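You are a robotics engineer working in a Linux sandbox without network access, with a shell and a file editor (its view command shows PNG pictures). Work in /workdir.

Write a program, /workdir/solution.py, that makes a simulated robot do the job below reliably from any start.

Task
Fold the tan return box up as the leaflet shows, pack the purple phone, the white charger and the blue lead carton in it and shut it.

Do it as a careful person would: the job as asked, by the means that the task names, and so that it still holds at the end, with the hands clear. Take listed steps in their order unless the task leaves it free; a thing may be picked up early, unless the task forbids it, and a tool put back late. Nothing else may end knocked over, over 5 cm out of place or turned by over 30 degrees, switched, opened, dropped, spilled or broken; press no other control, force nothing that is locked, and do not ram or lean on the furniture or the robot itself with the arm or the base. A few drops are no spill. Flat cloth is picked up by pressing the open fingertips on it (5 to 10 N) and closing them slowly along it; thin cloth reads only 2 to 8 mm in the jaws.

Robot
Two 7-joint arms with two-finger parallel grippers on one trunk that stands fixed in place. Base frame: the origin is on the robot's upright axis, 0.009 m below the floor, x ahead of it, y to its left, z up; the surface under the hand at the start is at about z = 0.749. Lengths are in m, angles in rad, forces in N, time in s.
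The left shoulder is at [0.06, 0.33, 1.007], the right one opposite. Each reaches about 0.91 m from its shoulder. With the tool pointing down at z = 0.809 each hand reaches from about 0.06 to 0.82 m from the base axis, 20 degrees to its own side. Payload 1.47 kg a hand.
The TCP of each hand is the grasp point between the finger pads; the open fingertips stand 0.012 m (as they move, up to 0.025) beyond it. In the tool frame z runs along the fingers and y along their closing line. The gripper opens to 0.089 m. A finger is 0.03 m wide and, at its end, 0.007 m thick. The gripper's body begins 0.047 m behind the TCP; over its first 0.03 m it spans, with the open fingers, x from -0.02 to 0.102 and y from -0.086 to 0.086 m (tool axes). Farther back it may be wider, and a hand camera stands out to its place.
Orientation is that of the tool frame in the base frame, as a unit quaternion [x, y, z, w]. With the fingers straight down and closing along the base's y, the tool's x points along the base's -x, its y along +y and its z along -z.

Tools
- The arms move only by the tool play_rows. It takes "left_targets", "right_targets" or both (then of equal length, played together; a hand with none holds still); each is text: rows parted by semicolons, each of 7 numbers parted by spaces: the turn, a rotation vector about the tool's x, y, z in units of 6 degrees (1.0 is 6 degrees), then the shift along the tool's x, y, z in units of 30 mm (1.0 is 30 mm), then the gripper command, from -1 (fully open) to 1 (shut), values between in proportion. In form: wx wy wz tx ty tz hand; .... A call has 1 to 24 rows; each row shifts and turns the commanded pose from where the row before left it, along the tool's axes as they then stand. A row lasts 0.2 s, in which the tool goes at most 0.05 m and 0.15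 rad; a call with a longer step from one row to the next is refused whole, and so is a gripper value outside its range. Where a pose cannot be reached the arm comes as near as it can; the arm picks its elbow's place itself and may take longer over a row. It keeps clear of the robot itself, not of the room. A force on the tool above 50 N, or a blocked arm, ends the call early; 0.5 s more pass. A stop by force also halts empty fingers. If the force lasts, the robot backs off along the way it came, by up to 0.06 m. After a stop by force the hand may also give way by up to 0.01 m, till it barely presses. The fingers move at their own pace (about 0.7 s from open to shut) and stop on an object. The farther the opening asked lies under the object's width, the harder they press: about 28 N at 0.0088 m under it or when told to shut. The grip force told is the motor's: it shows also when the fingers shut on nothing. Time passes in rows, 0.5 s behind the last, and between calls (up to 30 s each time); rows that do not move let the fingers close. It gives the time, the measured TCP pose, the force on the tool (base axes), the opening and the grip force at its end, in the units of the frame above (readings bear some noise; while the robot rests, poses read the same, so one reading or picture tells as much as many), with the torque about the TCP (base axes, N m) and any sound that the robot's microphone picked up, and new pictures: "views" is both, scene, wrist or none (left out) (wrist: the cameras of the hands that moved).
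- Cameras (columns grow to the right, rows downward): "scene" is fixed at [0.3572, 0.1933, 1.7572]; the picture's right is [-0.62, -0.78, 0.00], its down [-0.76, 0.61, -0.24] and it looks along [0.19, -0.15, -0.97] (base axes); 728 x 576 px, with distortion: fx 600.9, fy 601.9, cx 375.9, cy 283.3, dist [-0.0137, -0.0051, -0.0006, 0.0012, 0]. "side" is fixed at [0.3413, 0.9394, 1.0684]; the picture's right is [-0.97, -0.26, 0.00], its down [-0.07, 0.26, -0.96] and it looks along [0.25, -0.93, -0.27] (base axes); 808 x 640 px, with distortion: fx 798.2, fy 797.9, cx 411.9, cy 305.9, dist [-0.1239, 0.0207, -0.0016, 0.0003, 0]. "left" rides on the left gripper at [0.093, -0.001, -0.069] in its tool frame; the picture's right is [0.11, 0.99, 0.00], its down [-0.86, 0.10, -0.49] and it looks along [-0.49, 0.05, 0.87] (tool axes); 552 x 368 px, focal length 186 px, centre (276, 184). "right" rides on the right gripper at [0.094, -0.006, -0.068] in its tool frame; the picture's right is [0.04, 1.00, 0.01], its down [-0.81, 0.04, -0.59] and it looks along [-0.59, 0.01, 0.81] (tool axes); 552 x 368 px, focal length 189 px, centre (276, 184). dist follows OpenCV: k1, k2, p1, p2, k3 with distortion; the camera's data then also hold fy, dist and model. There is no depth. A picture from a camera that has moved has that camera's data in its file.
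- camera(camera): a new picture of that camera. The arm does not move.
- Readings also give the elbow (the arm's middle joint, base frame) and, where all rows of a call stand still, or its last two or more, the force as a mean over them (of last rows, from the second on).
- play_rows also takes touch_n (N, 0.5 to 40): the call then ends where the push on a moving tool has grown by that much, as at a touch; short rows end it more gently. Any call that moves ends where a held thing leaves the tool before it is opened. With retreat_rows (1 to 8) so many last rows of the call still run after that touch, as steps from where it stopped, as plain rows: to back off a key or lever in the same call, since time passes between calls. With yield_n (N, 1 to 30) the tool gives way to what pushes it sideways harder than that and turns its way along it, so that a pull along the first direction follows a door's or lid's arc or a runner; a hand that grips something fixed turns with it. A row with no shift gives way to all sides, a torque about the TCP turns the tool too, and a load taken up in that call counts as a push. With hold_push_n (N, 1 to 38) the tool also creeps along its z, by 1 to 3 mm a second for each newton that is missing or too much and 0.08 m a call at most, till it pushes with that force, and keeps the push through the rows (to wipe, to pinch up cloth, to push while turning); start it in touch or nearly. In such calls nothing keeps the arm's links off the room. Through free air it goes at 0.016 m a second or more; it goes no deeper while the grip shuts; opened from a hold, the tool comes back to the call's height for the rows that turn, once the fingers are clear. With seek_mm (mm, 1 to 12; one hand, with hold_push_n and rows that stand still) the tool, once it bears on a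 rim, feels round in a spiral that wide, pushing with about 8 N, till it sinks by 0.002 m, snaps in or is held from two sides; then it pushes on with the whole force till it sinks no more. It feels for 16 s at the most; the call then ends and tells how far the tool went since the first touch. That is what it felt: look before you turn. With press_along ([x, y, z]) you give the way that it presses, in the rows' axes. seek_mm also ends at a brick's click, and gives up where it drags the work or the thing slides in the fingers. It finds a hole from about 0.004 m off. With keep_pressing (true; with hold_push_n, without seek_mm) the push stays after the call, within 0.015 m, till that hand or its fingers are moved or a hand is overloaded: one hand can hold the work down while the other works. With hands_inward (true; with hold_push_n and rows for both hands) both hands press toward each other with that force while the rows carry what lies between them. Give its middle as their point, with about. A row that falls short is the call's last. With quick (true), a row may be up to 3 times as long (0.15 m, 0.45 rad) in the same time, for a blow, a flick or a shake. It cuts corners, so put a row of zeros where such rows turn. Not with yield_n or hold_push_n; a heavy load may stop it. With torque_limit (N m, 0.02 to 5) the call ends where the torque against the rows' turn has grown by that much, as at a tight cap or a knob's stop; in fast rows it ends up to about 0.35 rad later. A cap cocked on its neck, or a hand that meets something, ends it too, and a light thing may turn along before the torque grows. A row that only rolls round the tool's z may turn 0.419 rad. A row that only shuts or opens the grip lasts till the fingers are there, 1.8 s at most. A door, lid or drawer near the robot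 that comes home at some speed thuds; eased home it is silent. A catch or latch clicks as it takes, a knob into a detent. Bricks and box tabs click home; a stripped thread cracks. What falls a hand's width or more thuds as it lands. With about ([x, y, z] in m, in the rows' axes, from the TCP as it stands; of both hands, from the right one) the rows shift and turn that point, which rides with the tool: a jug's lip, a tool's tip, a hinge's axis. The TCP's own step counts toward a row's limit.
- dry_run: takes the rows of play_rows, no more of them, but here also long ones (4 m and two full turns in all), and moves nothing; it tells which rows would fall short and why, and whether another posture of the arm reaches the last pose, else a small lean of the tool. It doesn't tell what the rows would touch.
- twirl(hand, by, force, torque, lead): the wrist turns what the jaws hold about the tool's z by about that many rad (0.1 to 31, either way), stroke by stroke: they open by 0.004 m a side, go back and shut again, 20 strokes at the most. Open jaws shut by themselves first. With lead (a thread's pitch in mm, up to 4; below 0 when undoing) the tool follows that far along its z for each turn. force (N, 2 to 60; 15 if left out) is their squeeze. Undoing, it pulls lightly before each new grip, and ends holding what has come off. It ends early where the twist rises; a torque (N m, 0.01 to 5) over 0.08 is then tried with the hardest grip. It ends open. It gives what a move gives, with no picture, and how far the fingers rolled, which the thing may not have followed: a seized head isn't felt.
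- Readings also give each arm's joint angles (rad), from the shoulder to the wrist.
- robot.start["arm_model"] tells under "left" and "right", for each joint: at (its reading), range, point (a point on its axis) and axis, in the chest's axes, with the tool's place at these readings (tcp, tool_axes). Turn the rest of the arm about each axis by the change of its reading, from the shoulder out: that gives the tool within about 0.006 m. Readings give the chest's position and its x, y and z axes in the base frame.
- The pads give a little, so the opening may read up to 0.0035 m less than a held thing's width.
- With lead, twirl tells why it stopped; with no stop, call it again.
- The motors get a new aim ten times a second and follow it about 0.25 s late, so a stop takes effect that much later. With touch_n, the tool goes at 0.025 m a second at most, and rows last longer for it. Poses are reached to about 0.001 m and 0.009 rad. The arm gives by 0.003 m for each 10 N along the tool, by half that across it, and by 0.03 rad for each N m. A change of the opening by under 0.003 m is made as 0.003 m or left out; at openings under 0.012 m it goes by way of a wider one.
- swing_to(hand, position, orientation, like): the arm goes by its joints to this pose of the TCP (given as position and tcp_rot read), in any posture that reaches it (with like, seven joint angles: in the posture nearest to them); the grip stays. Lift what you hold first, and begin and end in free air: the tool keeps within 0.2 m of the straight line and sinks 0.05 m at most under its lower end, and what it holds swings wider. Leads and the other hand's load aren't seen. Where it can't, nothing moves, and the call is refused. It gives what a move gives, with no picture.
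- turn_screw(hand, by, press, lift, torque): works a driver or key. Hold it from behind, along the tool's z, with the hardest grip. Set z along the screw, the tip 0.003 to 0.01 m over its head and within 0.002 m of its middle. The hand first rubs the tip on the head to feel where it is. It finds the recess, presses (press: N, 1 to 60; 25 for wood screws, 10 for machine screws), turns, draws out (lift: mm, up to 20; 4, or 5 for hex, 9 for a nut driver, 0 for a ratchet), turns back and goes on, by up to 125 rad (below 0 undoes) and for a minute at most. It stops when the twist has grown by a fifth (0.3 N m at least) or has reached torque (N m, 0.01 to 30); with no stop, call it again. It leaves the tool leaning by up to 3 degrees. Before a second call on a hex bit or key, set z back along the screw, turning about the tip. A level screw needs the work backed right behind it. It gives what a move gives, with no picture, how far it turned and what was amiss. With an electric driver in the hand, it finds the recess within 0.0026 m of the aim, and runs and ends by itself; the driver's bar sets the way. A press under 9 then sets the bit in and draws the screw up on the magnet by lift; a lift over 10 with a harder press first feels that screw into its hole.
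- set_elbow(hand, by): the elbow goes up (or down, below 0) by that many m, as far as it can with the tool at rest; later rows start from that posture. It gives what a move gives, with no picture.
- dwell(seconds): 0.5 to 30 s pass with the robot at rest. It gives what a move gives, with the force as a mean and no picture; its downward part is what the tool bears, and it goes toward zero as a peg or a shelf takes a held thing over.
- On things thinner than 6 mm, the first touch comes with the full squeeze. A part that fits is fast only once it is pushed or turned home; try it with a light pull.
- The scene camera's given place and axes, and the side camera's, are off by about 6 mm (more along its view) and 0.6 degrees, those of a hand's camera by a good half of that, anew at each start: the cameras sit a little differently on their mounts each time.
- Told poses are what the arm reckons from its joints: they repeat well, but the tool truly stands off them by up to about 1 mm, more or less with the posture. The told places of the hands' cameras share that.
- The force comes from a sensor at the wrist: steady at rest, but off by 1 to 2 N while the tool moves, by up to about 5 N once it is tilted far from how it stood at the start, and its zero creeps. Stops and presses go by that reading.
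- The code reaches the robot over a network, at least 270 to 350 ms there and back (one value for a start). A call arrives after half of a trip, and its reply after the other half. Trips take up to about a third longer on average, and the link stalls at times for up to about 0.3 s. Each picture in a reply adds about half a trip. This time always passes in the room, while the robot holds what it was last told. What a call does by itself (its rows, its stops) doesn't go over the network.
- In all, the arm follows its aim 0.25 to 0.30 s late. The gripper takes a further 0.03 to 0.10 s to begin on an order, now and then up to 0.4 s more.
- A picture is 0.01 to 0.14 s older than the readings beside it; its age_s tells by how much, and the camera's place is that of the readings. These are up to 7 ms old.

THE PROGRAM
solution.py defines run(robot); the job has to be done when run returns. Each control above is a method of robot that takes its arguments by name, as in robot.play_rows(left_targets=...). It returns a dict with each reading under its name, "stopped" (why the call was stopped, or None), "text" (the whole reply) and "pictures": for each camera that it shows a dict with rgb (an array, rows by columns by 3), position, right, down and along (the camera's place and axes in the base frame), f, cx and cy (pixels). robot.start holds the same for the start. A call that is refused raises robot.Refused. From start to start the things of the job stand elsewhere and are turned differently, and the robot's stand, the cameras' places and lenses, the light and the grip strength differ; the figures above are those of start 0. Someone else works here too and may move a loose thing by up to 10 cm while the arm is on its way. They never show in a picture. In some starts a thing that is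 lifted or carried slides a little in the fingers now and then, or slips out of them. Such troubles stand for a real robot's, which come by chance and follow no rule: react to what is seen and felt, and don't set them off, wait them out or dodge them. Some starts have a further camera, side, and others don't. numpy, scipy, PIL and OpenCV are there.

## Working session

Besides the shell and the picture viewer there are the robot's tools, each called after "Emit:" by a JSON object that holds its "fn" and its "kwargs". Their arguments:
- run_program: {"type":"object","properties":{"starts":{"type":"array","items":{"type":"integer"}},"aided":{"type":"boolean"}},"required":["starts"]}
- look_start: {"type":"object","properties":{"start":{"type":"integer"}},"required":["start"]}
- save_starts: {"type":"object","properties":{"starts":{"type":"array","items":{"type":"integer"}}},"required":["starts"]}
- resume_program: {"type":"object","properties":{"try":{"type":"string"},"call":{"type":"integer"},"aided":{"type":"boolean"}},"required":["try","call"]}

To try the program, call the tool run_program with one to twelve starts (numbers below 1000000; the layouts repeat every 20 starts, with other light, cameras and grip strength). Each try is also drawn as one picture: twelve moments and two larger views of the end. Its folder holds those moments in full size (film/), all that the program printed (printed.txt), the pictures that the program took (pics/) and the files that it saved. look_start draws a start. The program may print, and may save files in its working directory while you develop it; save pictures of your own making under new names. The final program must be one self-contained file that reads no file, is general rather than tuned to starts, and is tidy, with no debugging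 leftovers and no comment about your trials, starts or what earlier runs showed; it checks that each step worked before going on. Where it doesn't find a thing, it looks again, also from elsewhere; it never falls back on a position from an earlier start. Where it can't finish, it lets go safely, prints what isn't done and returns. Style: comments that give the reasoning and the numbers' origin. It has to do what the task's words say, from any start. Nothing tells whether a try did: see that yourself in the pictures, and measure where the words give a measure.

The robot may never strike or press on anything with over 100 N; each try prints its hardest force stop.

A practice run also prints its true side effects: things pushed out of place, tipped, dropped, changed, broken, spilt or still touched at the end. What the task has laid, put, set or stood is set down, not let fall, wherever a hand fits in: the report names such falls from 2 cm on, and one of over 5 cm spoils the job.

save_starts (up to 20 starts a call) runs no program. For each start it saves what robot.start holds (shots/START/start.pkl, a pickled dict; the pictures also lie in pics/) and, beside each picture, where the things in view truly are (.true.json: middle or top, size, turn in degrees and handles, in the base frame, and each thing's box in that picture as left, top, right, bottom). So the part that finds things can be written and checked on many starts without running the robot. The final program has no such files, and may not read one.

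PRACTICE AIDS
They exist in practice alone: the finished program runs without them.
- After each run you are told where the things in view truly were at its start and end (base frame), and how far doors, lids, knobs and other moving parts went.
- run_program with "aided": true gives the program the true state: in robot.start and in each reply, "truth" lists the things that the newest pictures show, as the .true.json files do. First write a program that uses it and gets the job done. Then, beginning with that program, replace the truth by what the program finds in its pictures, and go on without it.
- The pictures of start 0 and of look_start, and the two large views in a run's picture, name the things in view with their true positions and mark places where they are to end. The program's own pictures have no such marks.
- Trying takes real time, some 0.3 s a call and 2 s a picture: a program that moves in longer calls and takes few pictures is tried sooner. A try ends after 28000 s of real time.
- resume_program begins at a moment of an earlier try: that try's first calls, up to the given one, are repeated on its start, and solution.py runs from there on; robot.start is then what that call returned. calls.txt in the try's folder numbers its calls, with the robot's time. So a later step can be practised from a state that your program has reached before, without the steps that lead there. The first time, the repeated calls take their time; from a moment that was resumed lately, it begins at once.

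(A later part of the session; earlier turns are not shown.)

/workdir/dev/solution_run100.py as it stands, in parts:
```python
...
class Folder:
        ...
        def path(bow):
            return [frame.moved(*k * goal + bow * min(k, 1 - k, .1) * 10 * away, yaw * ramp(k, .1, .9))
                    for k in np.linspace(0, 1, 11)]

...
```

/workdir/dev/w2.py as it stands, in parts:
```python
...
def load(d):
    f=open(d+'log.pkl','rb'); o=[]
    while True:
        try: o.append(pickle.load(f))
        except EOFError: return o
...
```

Emit:
{"fn": "run_program", "kwargs": {"starts": [341,317], "aided": true}}

```text
start 341: the program ran to its end; ended at 440 s after 205 calls; force stops 2, the hardest at 50 N; side effects: return box is still touched; picture: runs/101_start341/film.png
truly, at the start (base frame, m): tan return box middle [0.641, 0.061, 0.735], turned -9.0 degrees; purple phone middle [0.543, -0.257, 0.77], turned 43.0 degrees; tan return box inside top [0.641, 0.063, 0.737], turned -9.0 degrees; white charger middle [0.62, -0.275, 0.75], turned 24.0 degrees; blue lead carton middle [0.672, -0.358, 0.749], turned 3.0 degrees; red job board middle [0.61, -0.296, 0.747], turned 62.0 degrees; tan return box left side middle [0.529, 0.08, 0.735], turned to 0.0 degrees (shut 90.0, open 0.0); tan return box left front ear middle [0.514, -0.013, 0.735], turned to 0.0 degrees (shut 90.0, open 0.0); tan return box left back ear middle [0.544, 0.171, 0.735], turned to 0.0 degrees (shut 90.0, open 0.0); tan return box inner wall middle [0.618, -0.074, 0.735], turned to 0.0 degrees (shut 90.0, open 0.0); tan return box wall top middle [0.622, -0.053, 0.735], turned to -0.0 degrees (shut 90.0, open 0.0); tan return box front wall middle [0.625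, -0.031, 0.735], turned to -0.0 degrees (shut 90.0, open 0.0); tan return box left lid wing middle [0.568, 0.26, 0.735], turned to 0.0 degrees (shut 90.0, open 0.0); tan return box back wall middle [0.656, 0.154, 0.735], turned to -0.0 degrees (shut 90.0, open 0.0)
truly, at the end (base frame, m): tan return box middle [0.542, 0.085, 0.735], turned -7.0 degrees; purple phone middle [0.543, -0.257, 0.77], turned 43.0 degrees; tan return box inside top [0.542, 0.086, 0.737], turned -7.0 degrees; white charger middle [0.62, -0.275, 0.75], turned 24.0 degrees; blue lead carton middle [0.672, -0.358, 0.749], turned 3.0 degrees; tan return box back wall middle [0.552, 0.177, 0.735], turned to 0.0 degrees (shut 90.0, open 0.0); tan return box right back ear middle [0.622, 0.149, 0.755], turned to 84.0 degrees (shut 90.0, open 0.0); tan return box left back ear middle [0.478, 0.165, 0.755], turned to 85.8 degrees (shut 90.0, open 0.0); tan return box wall top middle [0.534, 0.014, 0.774], turned to 87.3 degrees (shut 90.0, open 0.0); tan return box inner wall middle [0.534, 0.018, 0.755], turned to 91.6 degrees (shut 90.0, open 0.0); tan return box front wall middle [0.533, 0.011, 0.754], turned to 89.2 degrees (shut 90.0, open 0.0); tan return box right side middle [0.636, 0.074, 0.754], turned to 88.7 degrees (shut 90.0, open 0.0); tan return box left side middle [0.448, 0.095, 0.754], turned to 88.9 degrees (shut 90.0, open 0.0); tan return box lid middle [0.562, 0.265, 0.735], turned to -0.0 degrees (shut 90.0, open 0.0); tan return box right front ear middle [0.604, 0.006, 0.755], turned to 89.4 degrees (shut 90.0, open 0.0); tan return box left front ear middle [0.463, 0.022, 0.755], turned to 89.5 degrees (shut 90.0, open 0.0)
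truly, parts that move: tan return box left side turns from 90 (shut) to 0 (open) degrees: 0 at the start, 0 to 159.2 on the way, 88.9 at the end; tan return box left front ear turns from 90 (shut) to 0 (open) degrees: 0 at the start, -74.1 to 151.9 on the way, 89.5 at the end; tan return box left back ear turns from 90 (shut) to 0 (open) degrees: 0 at the start, -74.1 to 150.3 on the way, 85.8 at the end; tan return box inner wall turns from 90 (shut) to 0 (open) degrees: 0 at the start, 0 to 107.3 on the way, 91.6 at the end; tan return box wall top turns from 90 (shut) to 0 (open) degrees: -0 at the start, -0 to 98.2 on the way, 87.3 at the end; tan return box front wall turns from 90 (shut) to 0 (open) degrees: -0 at the start, -0 to 90.8 on the way, 89.2 at the end; tan return box left lid wing turns from 90 (shut) to 0 (open) degrees: 0 at the start, 0 to 0 on the way, 0 at the end; tan return box back wall turns from 90 (shut) to 0 (open) degrees: -0 at the start, -0 to 3.5 on the way, 0 at the end
  at call 60
Trying to fold the right side up: stopped in row 1 (right hand): the force on the tool passed its limit at 50 N (the readings are from after the stop); the commanded pose is now the measured one.
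  at call 75
Trying to fold the right side up: stopped in row 1 (right hand): the force on the tool passed its limit at 50 N (the readings are from after the stop); the commanded pose is now the measured one.
time 438.9 calls 205

start 317: the program ran to its end; ended at 374 s after 175 calls; force stops 0; side effects: return box is still touched; picture: runs/101_start317/film.png
truly, at the start (base frame, m): tan return box middle [0.573, 0.078, 0.732], turned 9.0 degrees; purple phone middle [0.71, -0.219, 0.764], turned 51.0 degrees; tan return box inside top [0.573, 0.08, 0.734], turned 9.0 degrees; white charger middle [0.69, -0.302, 0.747], turned 80.0 degrees; blue lead carton middle [0.652, -0.396, 0.745], turned 177.0 degrees; tan return box left side middle [0.461, 0.061, 0.732], turned to 0.0 degrees (shut 90.0, open 0.0); tan return box left back ear middle [0.448, 0.153, 0.732], turned to 0.0 degrees (shut 90.0, open 0.0); tan return box left front ear middle [0.476, -0.032, 0.732], turned to 0.0 degrees (shut 90.0, open 0.0); tan return box back wall middle [0.559, 0.17, 0.732], turned to -0.0 degrees (shut 90.0, open 0.0); tan return box left lid wing middle [0.443, 0.244, 0.732], turned to 0.0 degrees (shut 90.0, open 0.0); tan return box front wall middle [0.587, -0.014, 0.732], turned to -0.0 degrees (shut 90.0, open 0.0); tan return box wall top middle [0.591, -0.036, 0.732], turned to -0.0 degrees (shut 90.0, open 0.0); tan return box lid middle [0.546, 0.257, 0.732], turned to -0.0 degrees (shut 90.0, open 0.0); tan return box inner wall middle [0.594, -0.058, 0.732], turned to 0.0 degrees (shut 90.0, open 0.0); red job board middle [0.671, -0.313, 0.743], turned -18.0 degrees; tan return box right side middle [0.685, 0.095, 0.732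], turned to 0.0 degrees (shut 90.0, open 0.0)
truly, at the end (base frame, m): tan return box middle [0.53, 0.044, 0.732], turned -1.0 degrees; purple phone middle [0.71, -0.219, 0.764], turned 51.0 degrees; tan return box inside top [0.53, 0.046, 0.734], turned -1.0 degrees; white charger middle [0.69, -0.302, 0.747], turned 80.0 degrees; blue lead carton middle [0.652, -0.396, 0.745], turned 177.0 degrees; tan return box back wall middle [0.532, 0.138, 0.732], turned to 0.0 degrees (shut 90.0, open 0.0); tan return box right back ear middle [0.604, 0.115, 0.751], turned to 85.7 degrees (shut 90.0, open 0.0); tan return box left back ear middle [0.459, 0.119, 0.751], turned to 83.5 degrees (shut 90.0, open 0.0); tan return box wall top middle [0.528, -0.027, 0.77], turned to 89.8 degrees (shut 90.0, open 0.0); tan return box inner wall middle [0.528, -0.023, 0.752], turned to 89.2 degrees (shut 90.0, open 0.0); tan return box front wall middle [0.528, -0.03, 0.751], turned to 89.2 degrees (shut 90.0, open 0.0); tan return box right side middle [0.624, 0.042, 0.751], turned to 88.9 degrees (shut 90.0, open 0.0); tan return box left side middle [0.436, 0.047, 0.751], turned to 88.9 degrees (shut 90.0, open 0.0); tan return box right front ear middle [0.599, -0.028, 0.752], turned to 89.5 degrees (shut 90.0, open 0.0); tan return box left front ear middle [0.457, -0.025, 0.752], turned to 89.5 degrees (shut 90.0, open 0.0); tan return box lid middle [0.534, 0.226, 0.732], turned to -0.0 degrees (shut 90.0, open 0.0)
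truly, parts that move: tan return box left side turns from 90 (shut) to 0 (open) degrees: 0 at the start, 0 to 159.4 on the way, 88.9 at the end; tan return box left back ear turns from 90 (shut) to 0 (open) degrees: 0 at the start, -74.6 to 147.3 on the way, 83.5 at the end; tan return box left front ear turns from 90 (shut) to 0 (open) degrees: 0 at the start, -74.6 to 150.4 on the way, 89.5 at the end; tan return box back wall turns from 90 (shut) to 0 (open) degrees: -0 at the start, -0 to 3.4 on the way, 0 at the end; tan return box left lid wing turns from 90 (shut) to 0 (open) degrees: 0 at the start, 0 to 0 on the way, 0 at the end; tan return box front wall turns from 90 (shut) to 0 (open) degrees: -0 at the start, -0 to 90.7 on the way, 89.2 at the end; tan return box wall top turns from 90 (shut) to 0 (open) degrees: -0 at the start, -0 to 98.3 on the way, 89.8 at the end; tan return box lid turns from 90 (shut) to 0 (open) degrees: -0 at the start, -0 to -0 on the way, -0 at the end
time 372.3 calls 175
```

```bash
cd /workdir && ./mk final; ./t 101.341 52 76 -a | grep -v -E 'withdraw|look' | cut -c1-135; python3 - <<'E'
import sys; sys.path.insert(0,'dev')
from w2 import *
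D=dict(load('runs/101_start341/'))
for c in (59,60,74,75,89,90):
    o=D.get(c)
    if o: print(c,o['time_s'],'R',o['right_wrist_force'],o['right_wrist_torque'],'L',o['left_wrist_force'],o['left_wrist_torque'],[k for k in o if not re.match('left|right|chest|time|stop|truth|arm_',k)])
E
grep -h -B1 'passed its limit' runs/0[7-9]*/trace.txt | grep -E '^\[' | sed -E 's/<.* [Ll]:/ L:/' | cut -c1-105 | tail -14
```

```text
[54] hold l:-20.5,271.4,170.5 F-0.2,-0.0,0.2 g29.6/0 R:0.2,-41.3,4.1 F-0.8,-1.3,31.9 g0.0/20 |  | box 0.1,-0.7 0
[55] hover L:95.6,31.5,101.2 F0.1,0.3,0.2 g80.4/0 r:0.2,-41.3,4.1 F-0.6,-0.9,31.6 g0.0/20 |  | box 0.1,-0.7 0
[58] pinch L:95.2,29.9,1.4 F0.3,1.0,10.1 g86.0/5 r:-0.7,-41.2,4.1 F-0.4,-0.8,31.7 g0.0/20 |  | box -0.8,0.3 0
[59] pinch L:96.7,29.6,1.4 F1.0,0.3,16.3 g69.2/6 r:-0.7,-41.2,4.1 F-0.9,-1.6,32.5 g0.0/21 |  | box -0.8,0.3 0
[60] pinch L:98.4,30.9,1.8 F-0.2,0.7,2.1 g63.3/1 r:-1.5,-40.5,5.2 F-1.6,0.1,2.9 g0.0/0 |  | box -2.7,-0.9 0 stopped in row 1 (right han
!!!!! TROUBLE stopped in row 1 (right hand): the force on the tool passed its limit at 50 N (the readings are from after the stop); the
[66] hold L:-19.5,268.6,169.2 F-0.1,0.1,0.2 g30.0/0 R:0.8,-41.2,85.7 F-0.3,0.8,0.3 g0.0/23 |  | box 0.1,-0.9 -0
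[69] hold l:-19.7,268.3,169.5 F-0.2,0.2,0.1 g30.0/0 R:0.1,-40.0,4.1 F0.2,-0.3,30.5 g0.0/23 |  | box 0.6,-0.8 -0
[70] hover L:95.6,30.2,99.8 F-0.1,-0.0,0.0 g79.6/0 r:0.1,-40.0,4.1 F0.3,-0.5,30.6 g0.0/23 |  | box 0.6,-0.8 -0
[73] pinch L:94.7,29.1,1.3 F-0.3,-0.1,10.9 g85.6/5 r:-0.5,-39.8,4.1 F0.7,-0.2,30.0 g0.0/22 |  | box 0.1,-0.5 -0
[74] pinch L:96.3,29.0,1.3 F-0.6,1.4,17.9 g70.0/10 r:-0.6,-39.8,4.1 F1.0,0.1,29.6 g0.0/22 |  | box 0.1,-0.5 -0
[75] pinch L:97.7,30.3,1.8 F-0.7,1.2,2.8 g62.8/1 r:-1.0,-40.1,5.7 F-2.2,-1.3,3.9 g0.0/0 |  | box -2.9,-0.9 1 stopped in row 1 (right ha
!!!!! TROUBLE stopped in row 1 (right hand): the force on the tool passed its limit at 50 N (the readings are from after the stop); the
59 119.2 R [-1.1, -1.5, 32.5] [0.04, -0.07, -0.03] L [1.0, 0.2, 16.3] [0.09, 0.06, -0.02] []
60 120.7 R [-1.6, 0.3, 2.9] [-0.07, -0.04, 0.0] L [-0.1, 0.7, 2.1] [-0.01, 0.05, 0.0] []
74 148.4 R [1.0, 0.0, 29.6] [0.06, -0.11, -0.04] L [-0.4, 1.5, 17.9] [-0.08, 0.2, -0.02] []
75 149.7 R [-2.3, -1.0, 3.9] [-0.08, -0.06, -0.05] L [-0.5, 1.3, 2.8] [0.04, 0.08, -0.04] []
89 177.0 R [-0.6, -1.8, 33.3] [0.01, -0.09, -0.01] L [-1.5, 0.6, 18.7] [0.13, 0.18, -0.03] []
90 178.3 R [-0.7, -2.1, 33.5] [0.03, -0.09, -0.01] L [8.3, -2.6, 18.8] [0.04, 0.33, -0.03] []
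[188] 489s pinch_v L:91.6,30.6,0.8 F4.7,-0.9,27.1 g82.8/20 r:2.9,-41.7,3.7 F-2.9,-2.6,32.2 g0.8/1 |  | bo
[189] 492s pinch_v L:95.7,34.9,2.3 F0.3,0.8,2.5 g66.5/1 r:1.7,-41.8,4.7 F-1.3,-0.5,2.8 g1.1/0 | RS=13 | b
[120] 298s pinch_v L:91.4,30.2,1.1 F4.7,-0.9,26.4 g75.9/26 r:0.3,-41.1,3.9 F-0.4,-1.2,40.8 g0.0/21 |  | b
[121] 301s pinch_v L:92.4,31.9,4.4 F3.0,0.5,0.9 g70.4/1 r:-0.1,-40.2,5.2 F-1.1,-2.0,4.7 g9.9/0 | RS=20 | 
[113] 285s pinch_v L:90.4,31.0,0.7 F1.4,-0.4,27.6 g78.4/21 r:0.3,-40.8,4.0 F0.9,-0.2,25.1 g0.0/22 |  | bo
[114] 288s pinch_v L:89.9,34.5,-0.1 F1.6,0.6,2.0 g73.3/2 r:-1.3,-41.3,4.7 F-1.5,-0.9,3.3 g0.4/1 | RS=14 |
[126] 320s pinch_v L:92.5,30.9,1.0 F5.8,-0.4,25.5 g79.5/24 r:1.2,-40.6,3.7 F-2.4,-2.5,28.6 g0.7/0 |  | bo
[127] 322s pinch_v L:93.2,33.1,4.1 F1.3,0.1,1.7 g72.9/0 r:0.8,-40.2,5.3 F-1.9,-1.5,3.6 g0.0/0 | RS=13 | b
[195] 533s pinch_v L:-89.2,29.5,-0.4 F-0.4,-1.0,28.0 g81.0/23 r:2.4,-40.2,3.6 F-4.2,-2.3,27.8 g0.0/22 |  
[196] 535s pinch_v L:-91.1,30.9,2.4 F-0.2,-1.1,0.3 g65.1/0 r:4.6,-41.2,5.2 F1.2,-0.4,1.9 g0.0/0 | LS=12 |
[270] 584s pinch_v L:103.0,29.0,5.4 F8.0,-1.6,21.8 g56.7/18 r:1.2,-41.7,3.7 F-1.8,-1.1,33.3 g0.0/17 | RS=
[271] 585s pinch_v L:105.2,30.6,2.3 F-2.2,2.3,3.7 g48.3/1 r:0.6,-41.7,4.3 F-2.6,-2.2,6.1 g1.2/2 | RS=8 | 
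[21] 39s slide L:27.4,486.8,1.9 F-0.8,-5.8,15.2 g0.0/18 R:-22.0,91.8,2.8 F0.1,-5.5,12.0 g0.0/16 |  | box 
[22] 41s slide L:29.7,522.2,0.1 F-0.0,0.9,1.4 g0.0/18 R:-23.7,126.0,3.1 F0.1,0.1,0.3 g0.0/18 |  | box 5.2
```

```bash
cd /workdir && ./mk final && cmp solution.py dev/solution_run100.py && echo SAME && wc -l solution.py && grep -nE "open\(|pickle|truth|imwrite|np\.load|np\.save" solution.py
```

```text
SAME
1852 solution.py
```

Emit:
{"fn": "run_program", "kwargs": {"starts": [330,331,332,333,334,335,336,337,338,339], "aided": false}}

```text
start 330: the program ran to its end; ended at 902 s after 412 calls; force stops 0; side effects: none; picture: runs/102_start330/film.png
truly, at the start (base frame, m): tan return box middle [0.518, 0.206, 0.751], turned 23.0 degrees; purple phone middle [0.492, -0.162, 0.786], turned 26.0 degrees; tan return box inside top [0.517, 0.208, 0.753], turned 23.0 degrees; white charger middle [0.563, -0.163, 0.768], turned 151.0 degrees; blue lead carton middle [0.638, -0.205, 0.764], turned -34.0 degrees; red job board middle [0.562, -0.19, 0.763], turned 67.0 degrees; tan return box left side middle [0.414, 0.161, 0.751], turned to 0.0 degrees (shut 90.0, open 0.0); tan return box left front ear middle [0.452, 0.075, 0.751], turned to 0.0 degrees (shut 90.0, open 0.0); tan return box left back ear middle [0.378, 0.247, 0.751], turned to 0.0 degrees (shut 90.0, open 0.0); tan return box front wall middle [0.555, 0.121, 0.751], turned to -0.0 degrees (shut 90.0, open 0.0); tan return box inner wall middle [0.573, 0.08, 0.751], turned to 0.0 degrees (shut 90.0, open 0.0); tan return box wall top middle [0.564, 0.1, 0.751], turned to -0.0 degrees (shut 90.0, open 0.0); tan return box back wall middle [0.481, 0.292, 0.751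], turned to -0.0 degrees (shut 90.0, open 0.0); tan return box left lid wing middle [0.35, 0.334, 0.751], turned to 0.0 degrees (shut 90.0, open 0.0); tan return box lid middle [0.446, 0.373, 0.751], turned to 0.0 degrees (shut 90.0, open 0.0); tan return box right side middle [0.622, 0.251, 0.751], turned to 0.0 degrees (shut 90.0, open 0.0)
truly, at the end (base frame, m): tan return box middle [0.48, 0.095, 0.751], turned 6.0 degrees; purple phone middle [0.484, 0.061, 0.757], turned 95.0 degrees; tan return box inside top [0.48, 0.097, 0.753], turned 6.0 degrees; white charger middle [0.526, 0.132, 0.765], turned -175.0 degrees; blue lead carton middle [0.442, 0.131, 0.761], turned 6.0 degrees; tan return box wall top middle [0.487, 0.024, 0.789], turned to 88.8 degrees (shut 90.0, open 0.0); tan return box front wall middle [0.488, 0.021, 0.77], turned to 89.2 degrees (shut 90.0, open 0.0); tan return box lid flap middle [0.487, 0.032, 0.777], turned to 86.4 degrees (shut 90.0, open 0.0); tan return box inner wall middle [0.487, 0.028, 0.771], turned to 90.1 degrees (shut 90.0, open 0.0); tan return box left front ear middle [0.417, 0.017, 0.77], turned to 89.5 degrees (shut 90.0, open 0.0); tan return box right front ear middle [0.558, 0.031, 0.771], turned to 89.5 degrees (shut 90.0, open 0.0); tan return box lid middle [0.48, 0.102, 0.79], turned to 92.5 degrees (shut 90.0, open 0.0); red job board middle [0.562, -0.19, 0.763], turned 67.0 degrees; tan return box left lid wing middle [0.393, 0.09, 0.776], turned to 97.0 degrees (shut 90.0, open 0.0); tan return box right lid wing middle [0.568, 0.108, 0.776], turned to 95.2 degrees (shut 90.0, open 0.0); tan return box left side middle [0.387, 0.085, 0.77], turned to 89.1 degrees (shut 90.0, open 0.0)
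truly, parts that move: tan return box left side turns from 90 (shut) to 0 (open) degrees: 0 at the start, 0 to 159 on the way, 89.1 at the end; tan return box left front ear turns from 90 (shut) to 0 (open) degrees: 0 at the start, -73.4 to 148.9 on the way, 89.5 at the end; tan return box left back ear turns from 90 (shut) to 0 (open) degrees: 0 at the start, -73.4 to 148.6 on the way, 89.2 at the end; tan return box front wall turns from 90 (shut) to 0 (open) degrees: -0 at the start, -0 to 90.7 on the way, 89.2 at the end; tan return box inner wall turns from 90 (shut) to 0 (open) degrees: 0 at the start, 0 to 108.3 on the way, 90.1 at the end; tan return box wall top turns from 90 (shut) to 0 (open) degrees: -0 at the start, -0 to 98.2 on the way, 88.8 at the end; tan return box back wall turns from 90 (shut) to 0 (open) degrees: -0 at the start, -0.1 to 90.7 on the way, 86.5 at the end; tan return box left lid wing turns from 90 (shut) to 0 (open) degrees: 0 at the start, -0.4 to 167.2 on the way, 97 at the end
The box is folded, packed and shut.

start 331: the program ran to its end; ended at 850 s after 400 calls; force stops 0; side effects: none; picture: runs/102_start331/film.png
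truly, at the start (base frame, m): tan return box middle [0.473, 0.206, 0.745], turned 13.0 degrees; purple phone middle [0.616, -0.159, 0.779], turned 81.0 degrees; tan return box inside top [0.472, 0.207, 0.746], turned 13.0 degrees; white charger middle [0.684, -0.137, 0.761], turned 49.0 degrees; blue lead carton middle [0.765, -0.123, 0.759], turned 51.0 degrees; tan return box left side middle [0.362, 0.181, 0.745], turned to 0.0 degrees (shut 90.0, open 0.0); tan return box front wall middle [0.493, 0.115, 0.745], turned to -0.0 degrees (shut 90.0, open 0.0); tan return box left front ear middle [0.383, 0.089, 0.745], turned to 0.0 degrees (shut 90.0, open 0.0); tan return box wall top middle [0.498, 0.093, 0.745], turned to 0.0 degrees (shut 90.0, open 0.0); tan return box back wall middle [0.452, 0.297, 0.745], turned to -0.0 degrees (shut 90.0, open 0.0); tan return box left back ear middle [0.342, 0.272, 0.745], turned to 0.0 degrees (shut 90.0, open 0.0); tan return box inner wall middle [0.502, 0.071, 0.745], turned to 0.0 degrees (shut 90.0, open 0.0); tan return box right side middle [0.583, 0.23, 0.745], turned to 0.0 degrees (shut 90.0, open 0.0); tan return box right front ear middle [0.603, 0.138, 0.745], turned to 0.0 degrees (shut 90.0, open 0.0); tan return box right back ear middle [0.563, 0.321, 0.745], turned to 0.0 degrees (shut 90.0, open 0.0); red job board middle [0.69, -0.157, 0.757], turned 95.0 degrees
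truly, at the end (base frame, m): tan return box middle [0.437, 0.131, 0.745], turned 15.0 degrees; purple phone middle [0.446, 0.097, 0.751], turned 105.0 degrees; tan return box inside top [0.437, 0.133, 0.746], turned 15.0 degrees; white charger middle [0.472, 0.177, 0.758], turned 15.0 degrees; blue lead carton middle [0.396, 0.161, 0.756], turned 15.0 degrees; tan return box wall top middle [0.456, 0.063, 0.783], turned to 87.4 degrees (shut 90.0, open 0.0); tan return box front wall middle [0.457, 0.06, 0.764], turned to 89.2 degrees (shut 90.0, open 0.0); tan return box lid flap middle [0.454, 0.071, 0.77], turned to 86.3 degrees (shut 90.0, open 0.0); tan return box inner wall middle [0.455, 0.067, 0.765], turned to 91.6 degrees (shut 90.0, open 0.0); tan return box left front ear middle [0.387, 0.045, 0.764], turned to 89.5 degrees (shut 90.0, open 0.0); tan return box right front ear middle [0.524, 0.081, 0.764], turned to 89.4 degrees (shut 90.0, open 0.0); tan return box lid middle [0.436, 0.138, 0.784], turned to 92.6 degrees (shut 90.0, open 0.0); tan return box left lid wing middle [0.351, 0.113, 0.77], turned to 94.4 degrees (shut 90.0, open 0.0); tan return box right lid wing middle [0.522, 0.159, 0.77], turned to 94.1 degrees (shut 90.0, open 0.0); tan return box left side middle [0.346, 0.107, 0.764], turned to 88.9 degrees (shut 90.0, open 0.0); tan return box right side middle [0.529, 0.156, 0.764], turned to 88.8 degrees (shut 90.0, open 0.0)
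truly, parts that move: tan return box left side turns from 90 (shut) to 0 (open) degrees: 0 at the start, 0 to 159.1 on the way, 88.9 at the end; tan return box front wall turns from 90 (shut) to 0 (open) degrees: -0 at the start, -0 to 90.8 on the way, 89.2 at the end; tan return box left front ear turns from 90 (shut) to 0 (open) degrees: 0 at the start, -73.8 to 147.9 on the way, 89.5 at the end; tan return box wall top turns from 90 (shut) to 0 (open) degrees: 0 at the start, -0.1 to 98.4 on the way, 87.4 at the end; tan return box back wall turns from 90 (shut) to 0 (open) degrees: -0 at the start, -0.1 to 90.7 on the way, 86.6 at the end; tan return box left back ear turns from 90 (shut) to 0 (open) degrees: 0 at the start, -73.8 to 148.9 on the way, 89.2 at the end; tan return box inner wall turns from 90 (shut) to 0 (open) degrees: 0 at the start, 0 to 108 on the way, 91.6 at the end; tan return box right side turns from 90 (shut) to 0 (open) degrees: 0 at the start, 0 to 159.4 on the way, 88.8 at the end
The box is folded, packed and shut.

start 332: the program ran to its end; ended at 981 s after 444 calls; force stops 1, the hardest at 50 N; side effects: none; picture: runs/102_start332/film.png
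truly, at the start (base frame, m): tan return box middle [0.647, 0.252, 0.737], turned 10.0 degrees; purple phone middle [0.765, -0.201, 0.771], turned -128.0 degrees; tan return box inside top [0.647, 0.253, 0.738], turned 10.0 degrees; white charger middle [0.68, -0.215, 0.753], turned 19.0 degrees; blue lead carton middle [0.594, -0.19, 0.751], turned 27.0 degrees; tan return box left side middle [0.536, 0.232, 0.737], turned to 0.0 degrees (shut 90.0, open 0.0); tan return box left front ear middle [0.552, 0.139, 0.737], turned to 0.0 degrees (shut 90.0, open 0.0); tan return box left back ear middle [0.52, 0.323, 0.737], turned to 0.0 degrees (shut 90.0, open 0.0); red job board middle [0.674, -0.187, 0.749], turned -88.0 degrees; tan return box left lid wing middle [0.513, 0.415, 0.737], turned to 0.0 degrees (shut 90.0, open 0.0); tan return box front wall middle [0.663, 0.16, 0.737], turned to -0.0 degrees (shut 90.0, open 0.0); tan return box back wall middle [0.631, 0.344, 0.737], turned to -0.0 degrees (shut 90.0, open 0.0); tan return box wall top middle [0.667, 0.138, 0.737], turned to -0.0 degrees (shut 90.0, open 0.0); tan return box inner wall middle [0.671, 0.116, 0.737], turned to 0.0 degrees (shut 90.0, open 0.0)
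truly, at the end (base frame, m): tan return box middle [0.595, 0.055, 0.737], turned 1.0 degrees; purple phone middle [0.596, 0.026, 0.743], turned 91.0 degrees; tan return box inside top [0.595, 0.056, 0.738], turned 1.0 degrees; white charger middle [0.642, 0.092, 0.75], turned 1.0 degrees; blue lead carton middle [0.558, 0.095, 0.748], turned 2.0 degrees; tan return box wall top middle [0.597, -0.016, 0.775], turned to 88.9 degrees (shut 90.0, open 0.0); tan return box front wall middle [0.597, -0.02, 0.756], turned to 89.2 degrees (shut 90.0, open 0.0); tan return box lid flap middle [0.597, -0.008, 0.761], turned to 85.9 degrees (shut 90.0, open 0.0); tan return box inner wall middle [0.597, -0.013, 0.757], turned to 90.1 degrees (shut 90.0, open 0.0); tan return box left front ear middle [0.526, -0.018, 0.756], turned to 89.5 degrees (shut 90.0, open 0.0); tan return box right front ear middle [0.668, -0.015, 0.756], turned to 89.5 degrees (shut 90.0, open 0.0); tan return box lid middle [0.595, 0.062, 0.775], turned to 93.1 degrees (shut 90.0, open 0.0); red job board middle [0.674, -0.187, 0.749], turned -88.0 degrees; tan return box left lid wing middle [0.507, 0.057, 0.761], turned to 93.3 degrees (shut 90.0, open 0.0); tan return box left side middle [0.501, 0.053, 0.756], turned to 88.9 degrees (shut 90.0, open 0.0); tan return box right lid wing middle [0.684, 0.061, 0.761], turned to 94.3 degrees (shut 90.0, open 0.0)
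truly, parts that move: tan return box left side turns from 90 (shut) to 0 (open) degrees: 0 at the start, 0 to 158.7 on the way, 88.9 at the end; tan return box left front ear turns from 90 (shut) to 0 (open) degrees: 0 at the start, -72.6 to 150.9 on the way, 89.5 at the end; tan return box left back ear turns from 90 (shut) to 0 (open) degrees: 0 at the start, -72.6 to 149.7 on the way, 89.2 at the end; tan return box left lid wing turns from 90 (shut) to 0 (open) degrees: 0 at the start, -0.3 to 161.5 on the way, 93.3 at the end; tan return box front wall turns from 90 (shut) to 0 (open) degrees: -0 at the start, -0 to 90.7 on the way, 89.2 at the end; tan return box back wall turns from 90 (shut) to 0 (open) degrees: -0 at the start, -0.1 to 90.7 on the way, 86.6 at the end; tan return box wall top turns from 90 (shut) to 0 (open) degrees: -0 at the start, -0.1 to 98.2 on the way, 88.9 at the end; tan return box inner wall turns from 90 (shut) to 0 (open) degrees: 0 at the start, 0 to 107.9 on the way, 90.1 at the end
Trying to fold the right side up: stopped in row 1 (right hand): the force on the tool passed its limit at 50 N (the readings are from after the stop); the commanded pose is now the measured one.
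The box is folded, packed and shut.

start 333: the program ran to its end; ended at 935 s after 433 calls; force stops 0; side effects: none; picture: runs/102_start333/film.png
truly, at the start (base frame, m): tan return box middle [0.521, 0.13, 0.732], turned 22.0 degrees; purple phone middle [0.524, -0.191, 0.768], turned -147.0 degrees; tan return box inside top [0.52, 0.132, 0.734], turned 22.0 degrees; white charger middle [0.492, -0.239, 0.748], turned 144.0 degrees; blue lead carton middle [0.47, -0.318, 0.746], turned 1.0 degrees; tan return box left side middle [0.416, 0.088, 0.732], turned to 0.0 degrees (shut 90.0, open 0.0); tan return box left front ear middle [0.452, 0.001, 0.732], turned to 0.0 degrees (shut 90.0, open 0.0); tan return box left back ear middle [0.382, 0.174, 0.732], turned to 0.0 degrees (shut 90.0, open 0.0); tan return box front wall middle [0.556, 0.044, 0.732], turned to -0.0 degrees (shut 90.0, open 0.0); tan return box back wall middle [0.486, 0.217, 0.732], turned to -0.0 degrees (shut 90.0, open 0.0); tan return box wall top middle [0.564, 0.023, 0.732], turned to -0.0 degrees (shut 90.0, open 0.0); tan return box inner wall middle [0.572, 0.003, 0.732], turned to 0.0 degrees (shut 90.0, open 0.0); tan return box right side middle [0.626, 0.173, 0.732], turned to 0.0 degrees (shut 90.0, open 0.0); tan return box left lid wing middle [0.356, 0.262, 0.732], turned to 0.0 degrees (shut 90.0, open 0.0); red job board middle [0.504, -0.26, 0.745], turned -12.0 degrees; tan return box lid middle [0.453, 0.299, 0.732], turned to 0.0 degrees (shut 90.0, open 0.0)
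truly, at the end (base frame, m): tan return box middle [0.465, 0.04, 0.732], turned -4.0 degrees; purple phone middle [0.463, 0.006, 0.738], turned 86.0 degrees; tan return box inside top [0.465, 0.042, 0.734], turned -4.0 degrees; white charger middle [0.513, 0.071, 0.744], turned 176.0 degrees; blue lead carton middle [0.437, 0.079, 0.743], turned -4.0 degrees; tan return box wall top middle [0.46, -0.031, 0.77], turned to 90.3 degrees (shut 90.0, open 0.0); tan return box front wall middle [0.46, -0.034, 0.751], turned to 89.2 degrees (shut 90.0, open 0.0); tan return box lid flap middle [0.461, -0.023, 0.758], turned to 86.4 degrees (shut 90.0, open 0.0); tan return box inner wall middle [0.46, -0.027, 0.752], turned to 88.6 degrees (shut 90.0, open 0.0); tan return box right front ear middle [0.531, -0.036, 0.752], turned to 89.5 degrees (shut 90.0, open 0.0); tan return box left front ear middle [0.389, -0.026, 0.752], turned to 89.5 degrees (shut 90.0, open 0.0); tan return box lid middle [0.466, 0.047, 0.771], turned to 92.4 degrees (shut 90.0, open 0.0); tan return box right lid wing middle [0.553, 0.038, 0.757], turned to 97.8 degrees (shut 90.0, open 0.0); tan return box left lid wing middle [0.377, 0.051, 0.757], turned to 94.5 degrees (shut 90.0, open 0.0); red job board middle [0.504, -0.26, 0.745], turned -12.0 degrees; tan return box right side middle [0.559, 0.033, 0.751], turned to 89.0 degrees (shut 90.0, open 0.0)
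truly, parts that move: tan return box left side turns from 90 (shut) to 0 (open) degrees: 0 at the start, 0 to 158.7 on the way, 89 at the end; tan return box left front ear turns from 90 (shut) to 0 (open) degrees: 0 at the start, -72.6 to 149.4 on the way, 89.5 at the end; tan return box left back ear turns from 90 (shut) to 0 (open) degrees: 0 at the start, -72.6 to 150.9 on the way, 89.2 at the end; tan return box front wall turns from 90 (shut) to 0 (open) degrees: -0 at the start, -0 to 90.8 on the way, 89.2 at the end; tan return box back wall turns from 90 (shut) to 0 (open) degrees: -0 at the start, -0.1 to 90.7 on the way, 86.5 at the end; tan return box wall top turns from 90 (shut) to 0 (open) degrees: -0 at the start, -0 to 98.2 on the way, 90.3 at the end; tan return box inner wall turns from 90 (shut) to 0 (open) degrees: 0 at the start, 0 to 108 on the way, 88.6 at the end; tan return box right side turns from 90 (shut) to 0 (open) degrees: 0 at the start, 0 to 159.7 on the way, 89 at the end
Trying to pack the charger: the fingers missed the charger.
The box is folded, packed and shut.

start 334: the program ran to its end; ended at 876 s after 412 calls; force stops 0; side effects: none; picture: runs/102_start334/film.png
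truly, at the start (base frame, m): tan return box middle [0.616, -0.061, 0.743], turned 27.0 degrees; purple phone middle [0.506, -0.399, 0.775], turned -155.0 degrees; tan return box inside top [0.616, -0.059, 0.745], turned 27.0 degrees; white charger middle [0.545, -0.356, 0.759], turned 102.0 degrees; blue lead carton middle [0.647, -0.344, 0.756], turned 66.0 degrees; tan return box left back ear middle [0.474, -0.029, 0.743], turned to 0.0 degrees (shut 90.0, open 0.0); tan return box left lid wing middle [0.441, 0.056, 0.743], turned to 0.0 degrees (shut 90.0, open 0.0); tan return box back wall middle [0.574, 0.022, 0.743], turned to -0.0 degrees (shut 90.0, open 0.0); tan return box lid middle [0.535, 0.101, 0.743], turned to -0.0 degrees (shut 90.0, open 0.0); tan return box left side middle [0.515, -0.112, 0.743], turned to 0.0 degrees (shut 90.0, open 0.0); tan return box lid flap middle [0.497, 0.175, 0.743], turned to 0.0 degrees (shut 90.0, open 0.0); red job board middle [0.57, -0.365, 0.754], turned 112.0 degrees; tan return box right lid wing middle [0.626, 0.15, 0.743], turned to 0.0 degrees (shut 90.0, open 0.0); tan return box right back ear middle [0.675, 0.072, 0.743], turned to 0.0 degrees (shut 90.0, open 0.0); tan return box left front ear middle [0.558, -0.196, 0.743], turned to 0.0 degrees (shut 90.0, open 0.0); tan return box front wall middle [0.659, -0.144, 0.743], turned to -0.0 degrees (shut 90.0, open 0.0)
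truly, at the end (base frame, m): tan return box middle [0.571, 0.018, 0.743], turned -11.0 degrees; purple phone middle [0.561, -0.017, 0.749], turned 78.0 degrees; tan return box inside top [0.572, 0.02, 0.745], turned -11.0 degrees; white charger middle [0.625, 0.044, 0.756], turned 168.0 degrees; blue lead carton middle [0.546, 0.066, 0.754], turned -11.0 degrees; tan return box wall top middle [0.557, -0.051, 0.781], turned to 88.7 degrees (shut 90.0, open 0.0); tan return box front wall middle [0.556, -0.054, 0.762], turned to 89.2 degrees (shut 90.0, open 0.0); tan return box lid flap middle [0.559, -0.043, 0.768], turned to 86.2 degrees (shut 90.0, open 0.0); tan return box inner wall middle [0.558, -0.047, 0.763], turned to 90.3 degrees (shut 90.0, open 0.0); tan return box left front ear middle [0.488, -0.037, 0.763], turned to 89.4 degrees (shut 90.0, open 0.0); tan return box right front ear middle [0.627, -0.065, 0.763], turned to 89.4 degrees (shut 90.0, open 0.0); tan return box lid middle [0.573, 0.025, 0.782], turned to 92.8 degrees (shut 90.0, open 0.0); tan return box left lid wing middle [0.485, 0.04, 0.768], turned to 93.7 degrees (shut 90.0, open 0.0); tan return box left side middle [0.479, 0.037, 0.762], turned to 88.8 degrees (shut 90.0, open 0.0); tan return box right lid wing middle [0.658, 0.006, 0.768], turned to 98.5 degrees (shut 90.0, open 0.0); tan return box right side middle [0.664, 0.0, 0.762], turned to 88.8 degrees (shut 90.0, open 0.0)
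truly, parts that move: tan return box left back ear turns from 90 (shut) to 0 (open) degrees: 0 at the start, -71.2 to 150.2 on the way, 89.2 at the end; tan return box left lid wing turns from 90 (shut) to 0 (open) degrees: 0 at the start, -0.3 to 162.5 on the way, 93.7 at the end; tan return box back wall turns from 90 (shut) to 0 (open) degrees: -0 at the start, -0.1 to 90.7 on the way, 86.6 at the end; tan return box lid turns from 90 (shut) to 0 (open) degrees: -0 at the start, -2.2 to 92.9 on the way, 92.8 at the end; tan return box left side turns from 90 (shut) to 0 (open) degrees: 0 at the start, 0 to 158.3 on the way, 88.8 at the end; tan return box lid flap turns from 90 (shut) to 0 (open) degrees: 0 at the start, -25.1 to 100.8 on the way, 86.2 at the end; tan return box right lid wing turns from 90 (shut) to 0 (open) degrees: 0 at the start, 0 to 172 on the way, 98.5 at the end; tan return box right back ear turns from 90 (shut) to 0 (open) degrees: 0 at the start, -74.1 to 149.5 on the way, 89.2 at the end
The box is folded, packed and shut.

start 335: the program ran to its end; ended at 1011 s after 448 calls; force stops 0; side effects: none; picture: runs/102_start335/film.png
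truly, at the start (base frame, m): tan return box middle [0.597, -0.111, 0.745], turned -1.0 degrees; purple phone middle [0.69, -0.451, 0.776], turned -52.0 degrees; tan return box inside top [0.597, -0.109, 0.746], turned -1.0 degrees; white charger middle [0.615, -0.429, 0.759], turned -116.0 degrees; blue lead carton middle [0.546, -0.404, 0.758], turned 17.0 degrees; tan return box left back ear middle [0.487, -0.016, 0.745], turned to 0.0 degrees (shut 90.0, open 0.0); tan return box left side middle [0.484, -0.108, 0.745], turned to 0.0 degrees (shut 90.0, open 0.0); tan return box left lid wing middle [0.498, 0.076, 0.745], turned to 0.0 degrees (shut 90.0, open 0.0); tan return box left front ear middle [0.482, -0.202, 0.745], turned to 0.0 degrees (shut 90.0, open 0.0); tan return box back wall middle [0.599, -0.017, 0.745], turned to -0.0 degrees (shut 90.0, open 0.0); tan return box lid middle [0.601, 0.071, 0.745], turned to -0.0 degrees (shut 90.0, open 0.0); red job board middle [0.62, -0.413, 0.755], turned -118.0 degrees; tan return box front wall middle [0.595, -0.204, 0.745], turned to -0.0 degrees (shut 90.0, open 0.0); tan return box inner wall middle [0.594, -0.248, 0.745], turned to 0.0 degrees (shut 90.0, open 0.0); tan return box lid flap middle [0.603, 0.154, 0.745], turned to 0.0 degrees (shut 90.0, open 0.0); tan return box wall top middle [0.595, -0.226, 0.745], turned to -0.0 degrees (shut 90.0, open 0.0)
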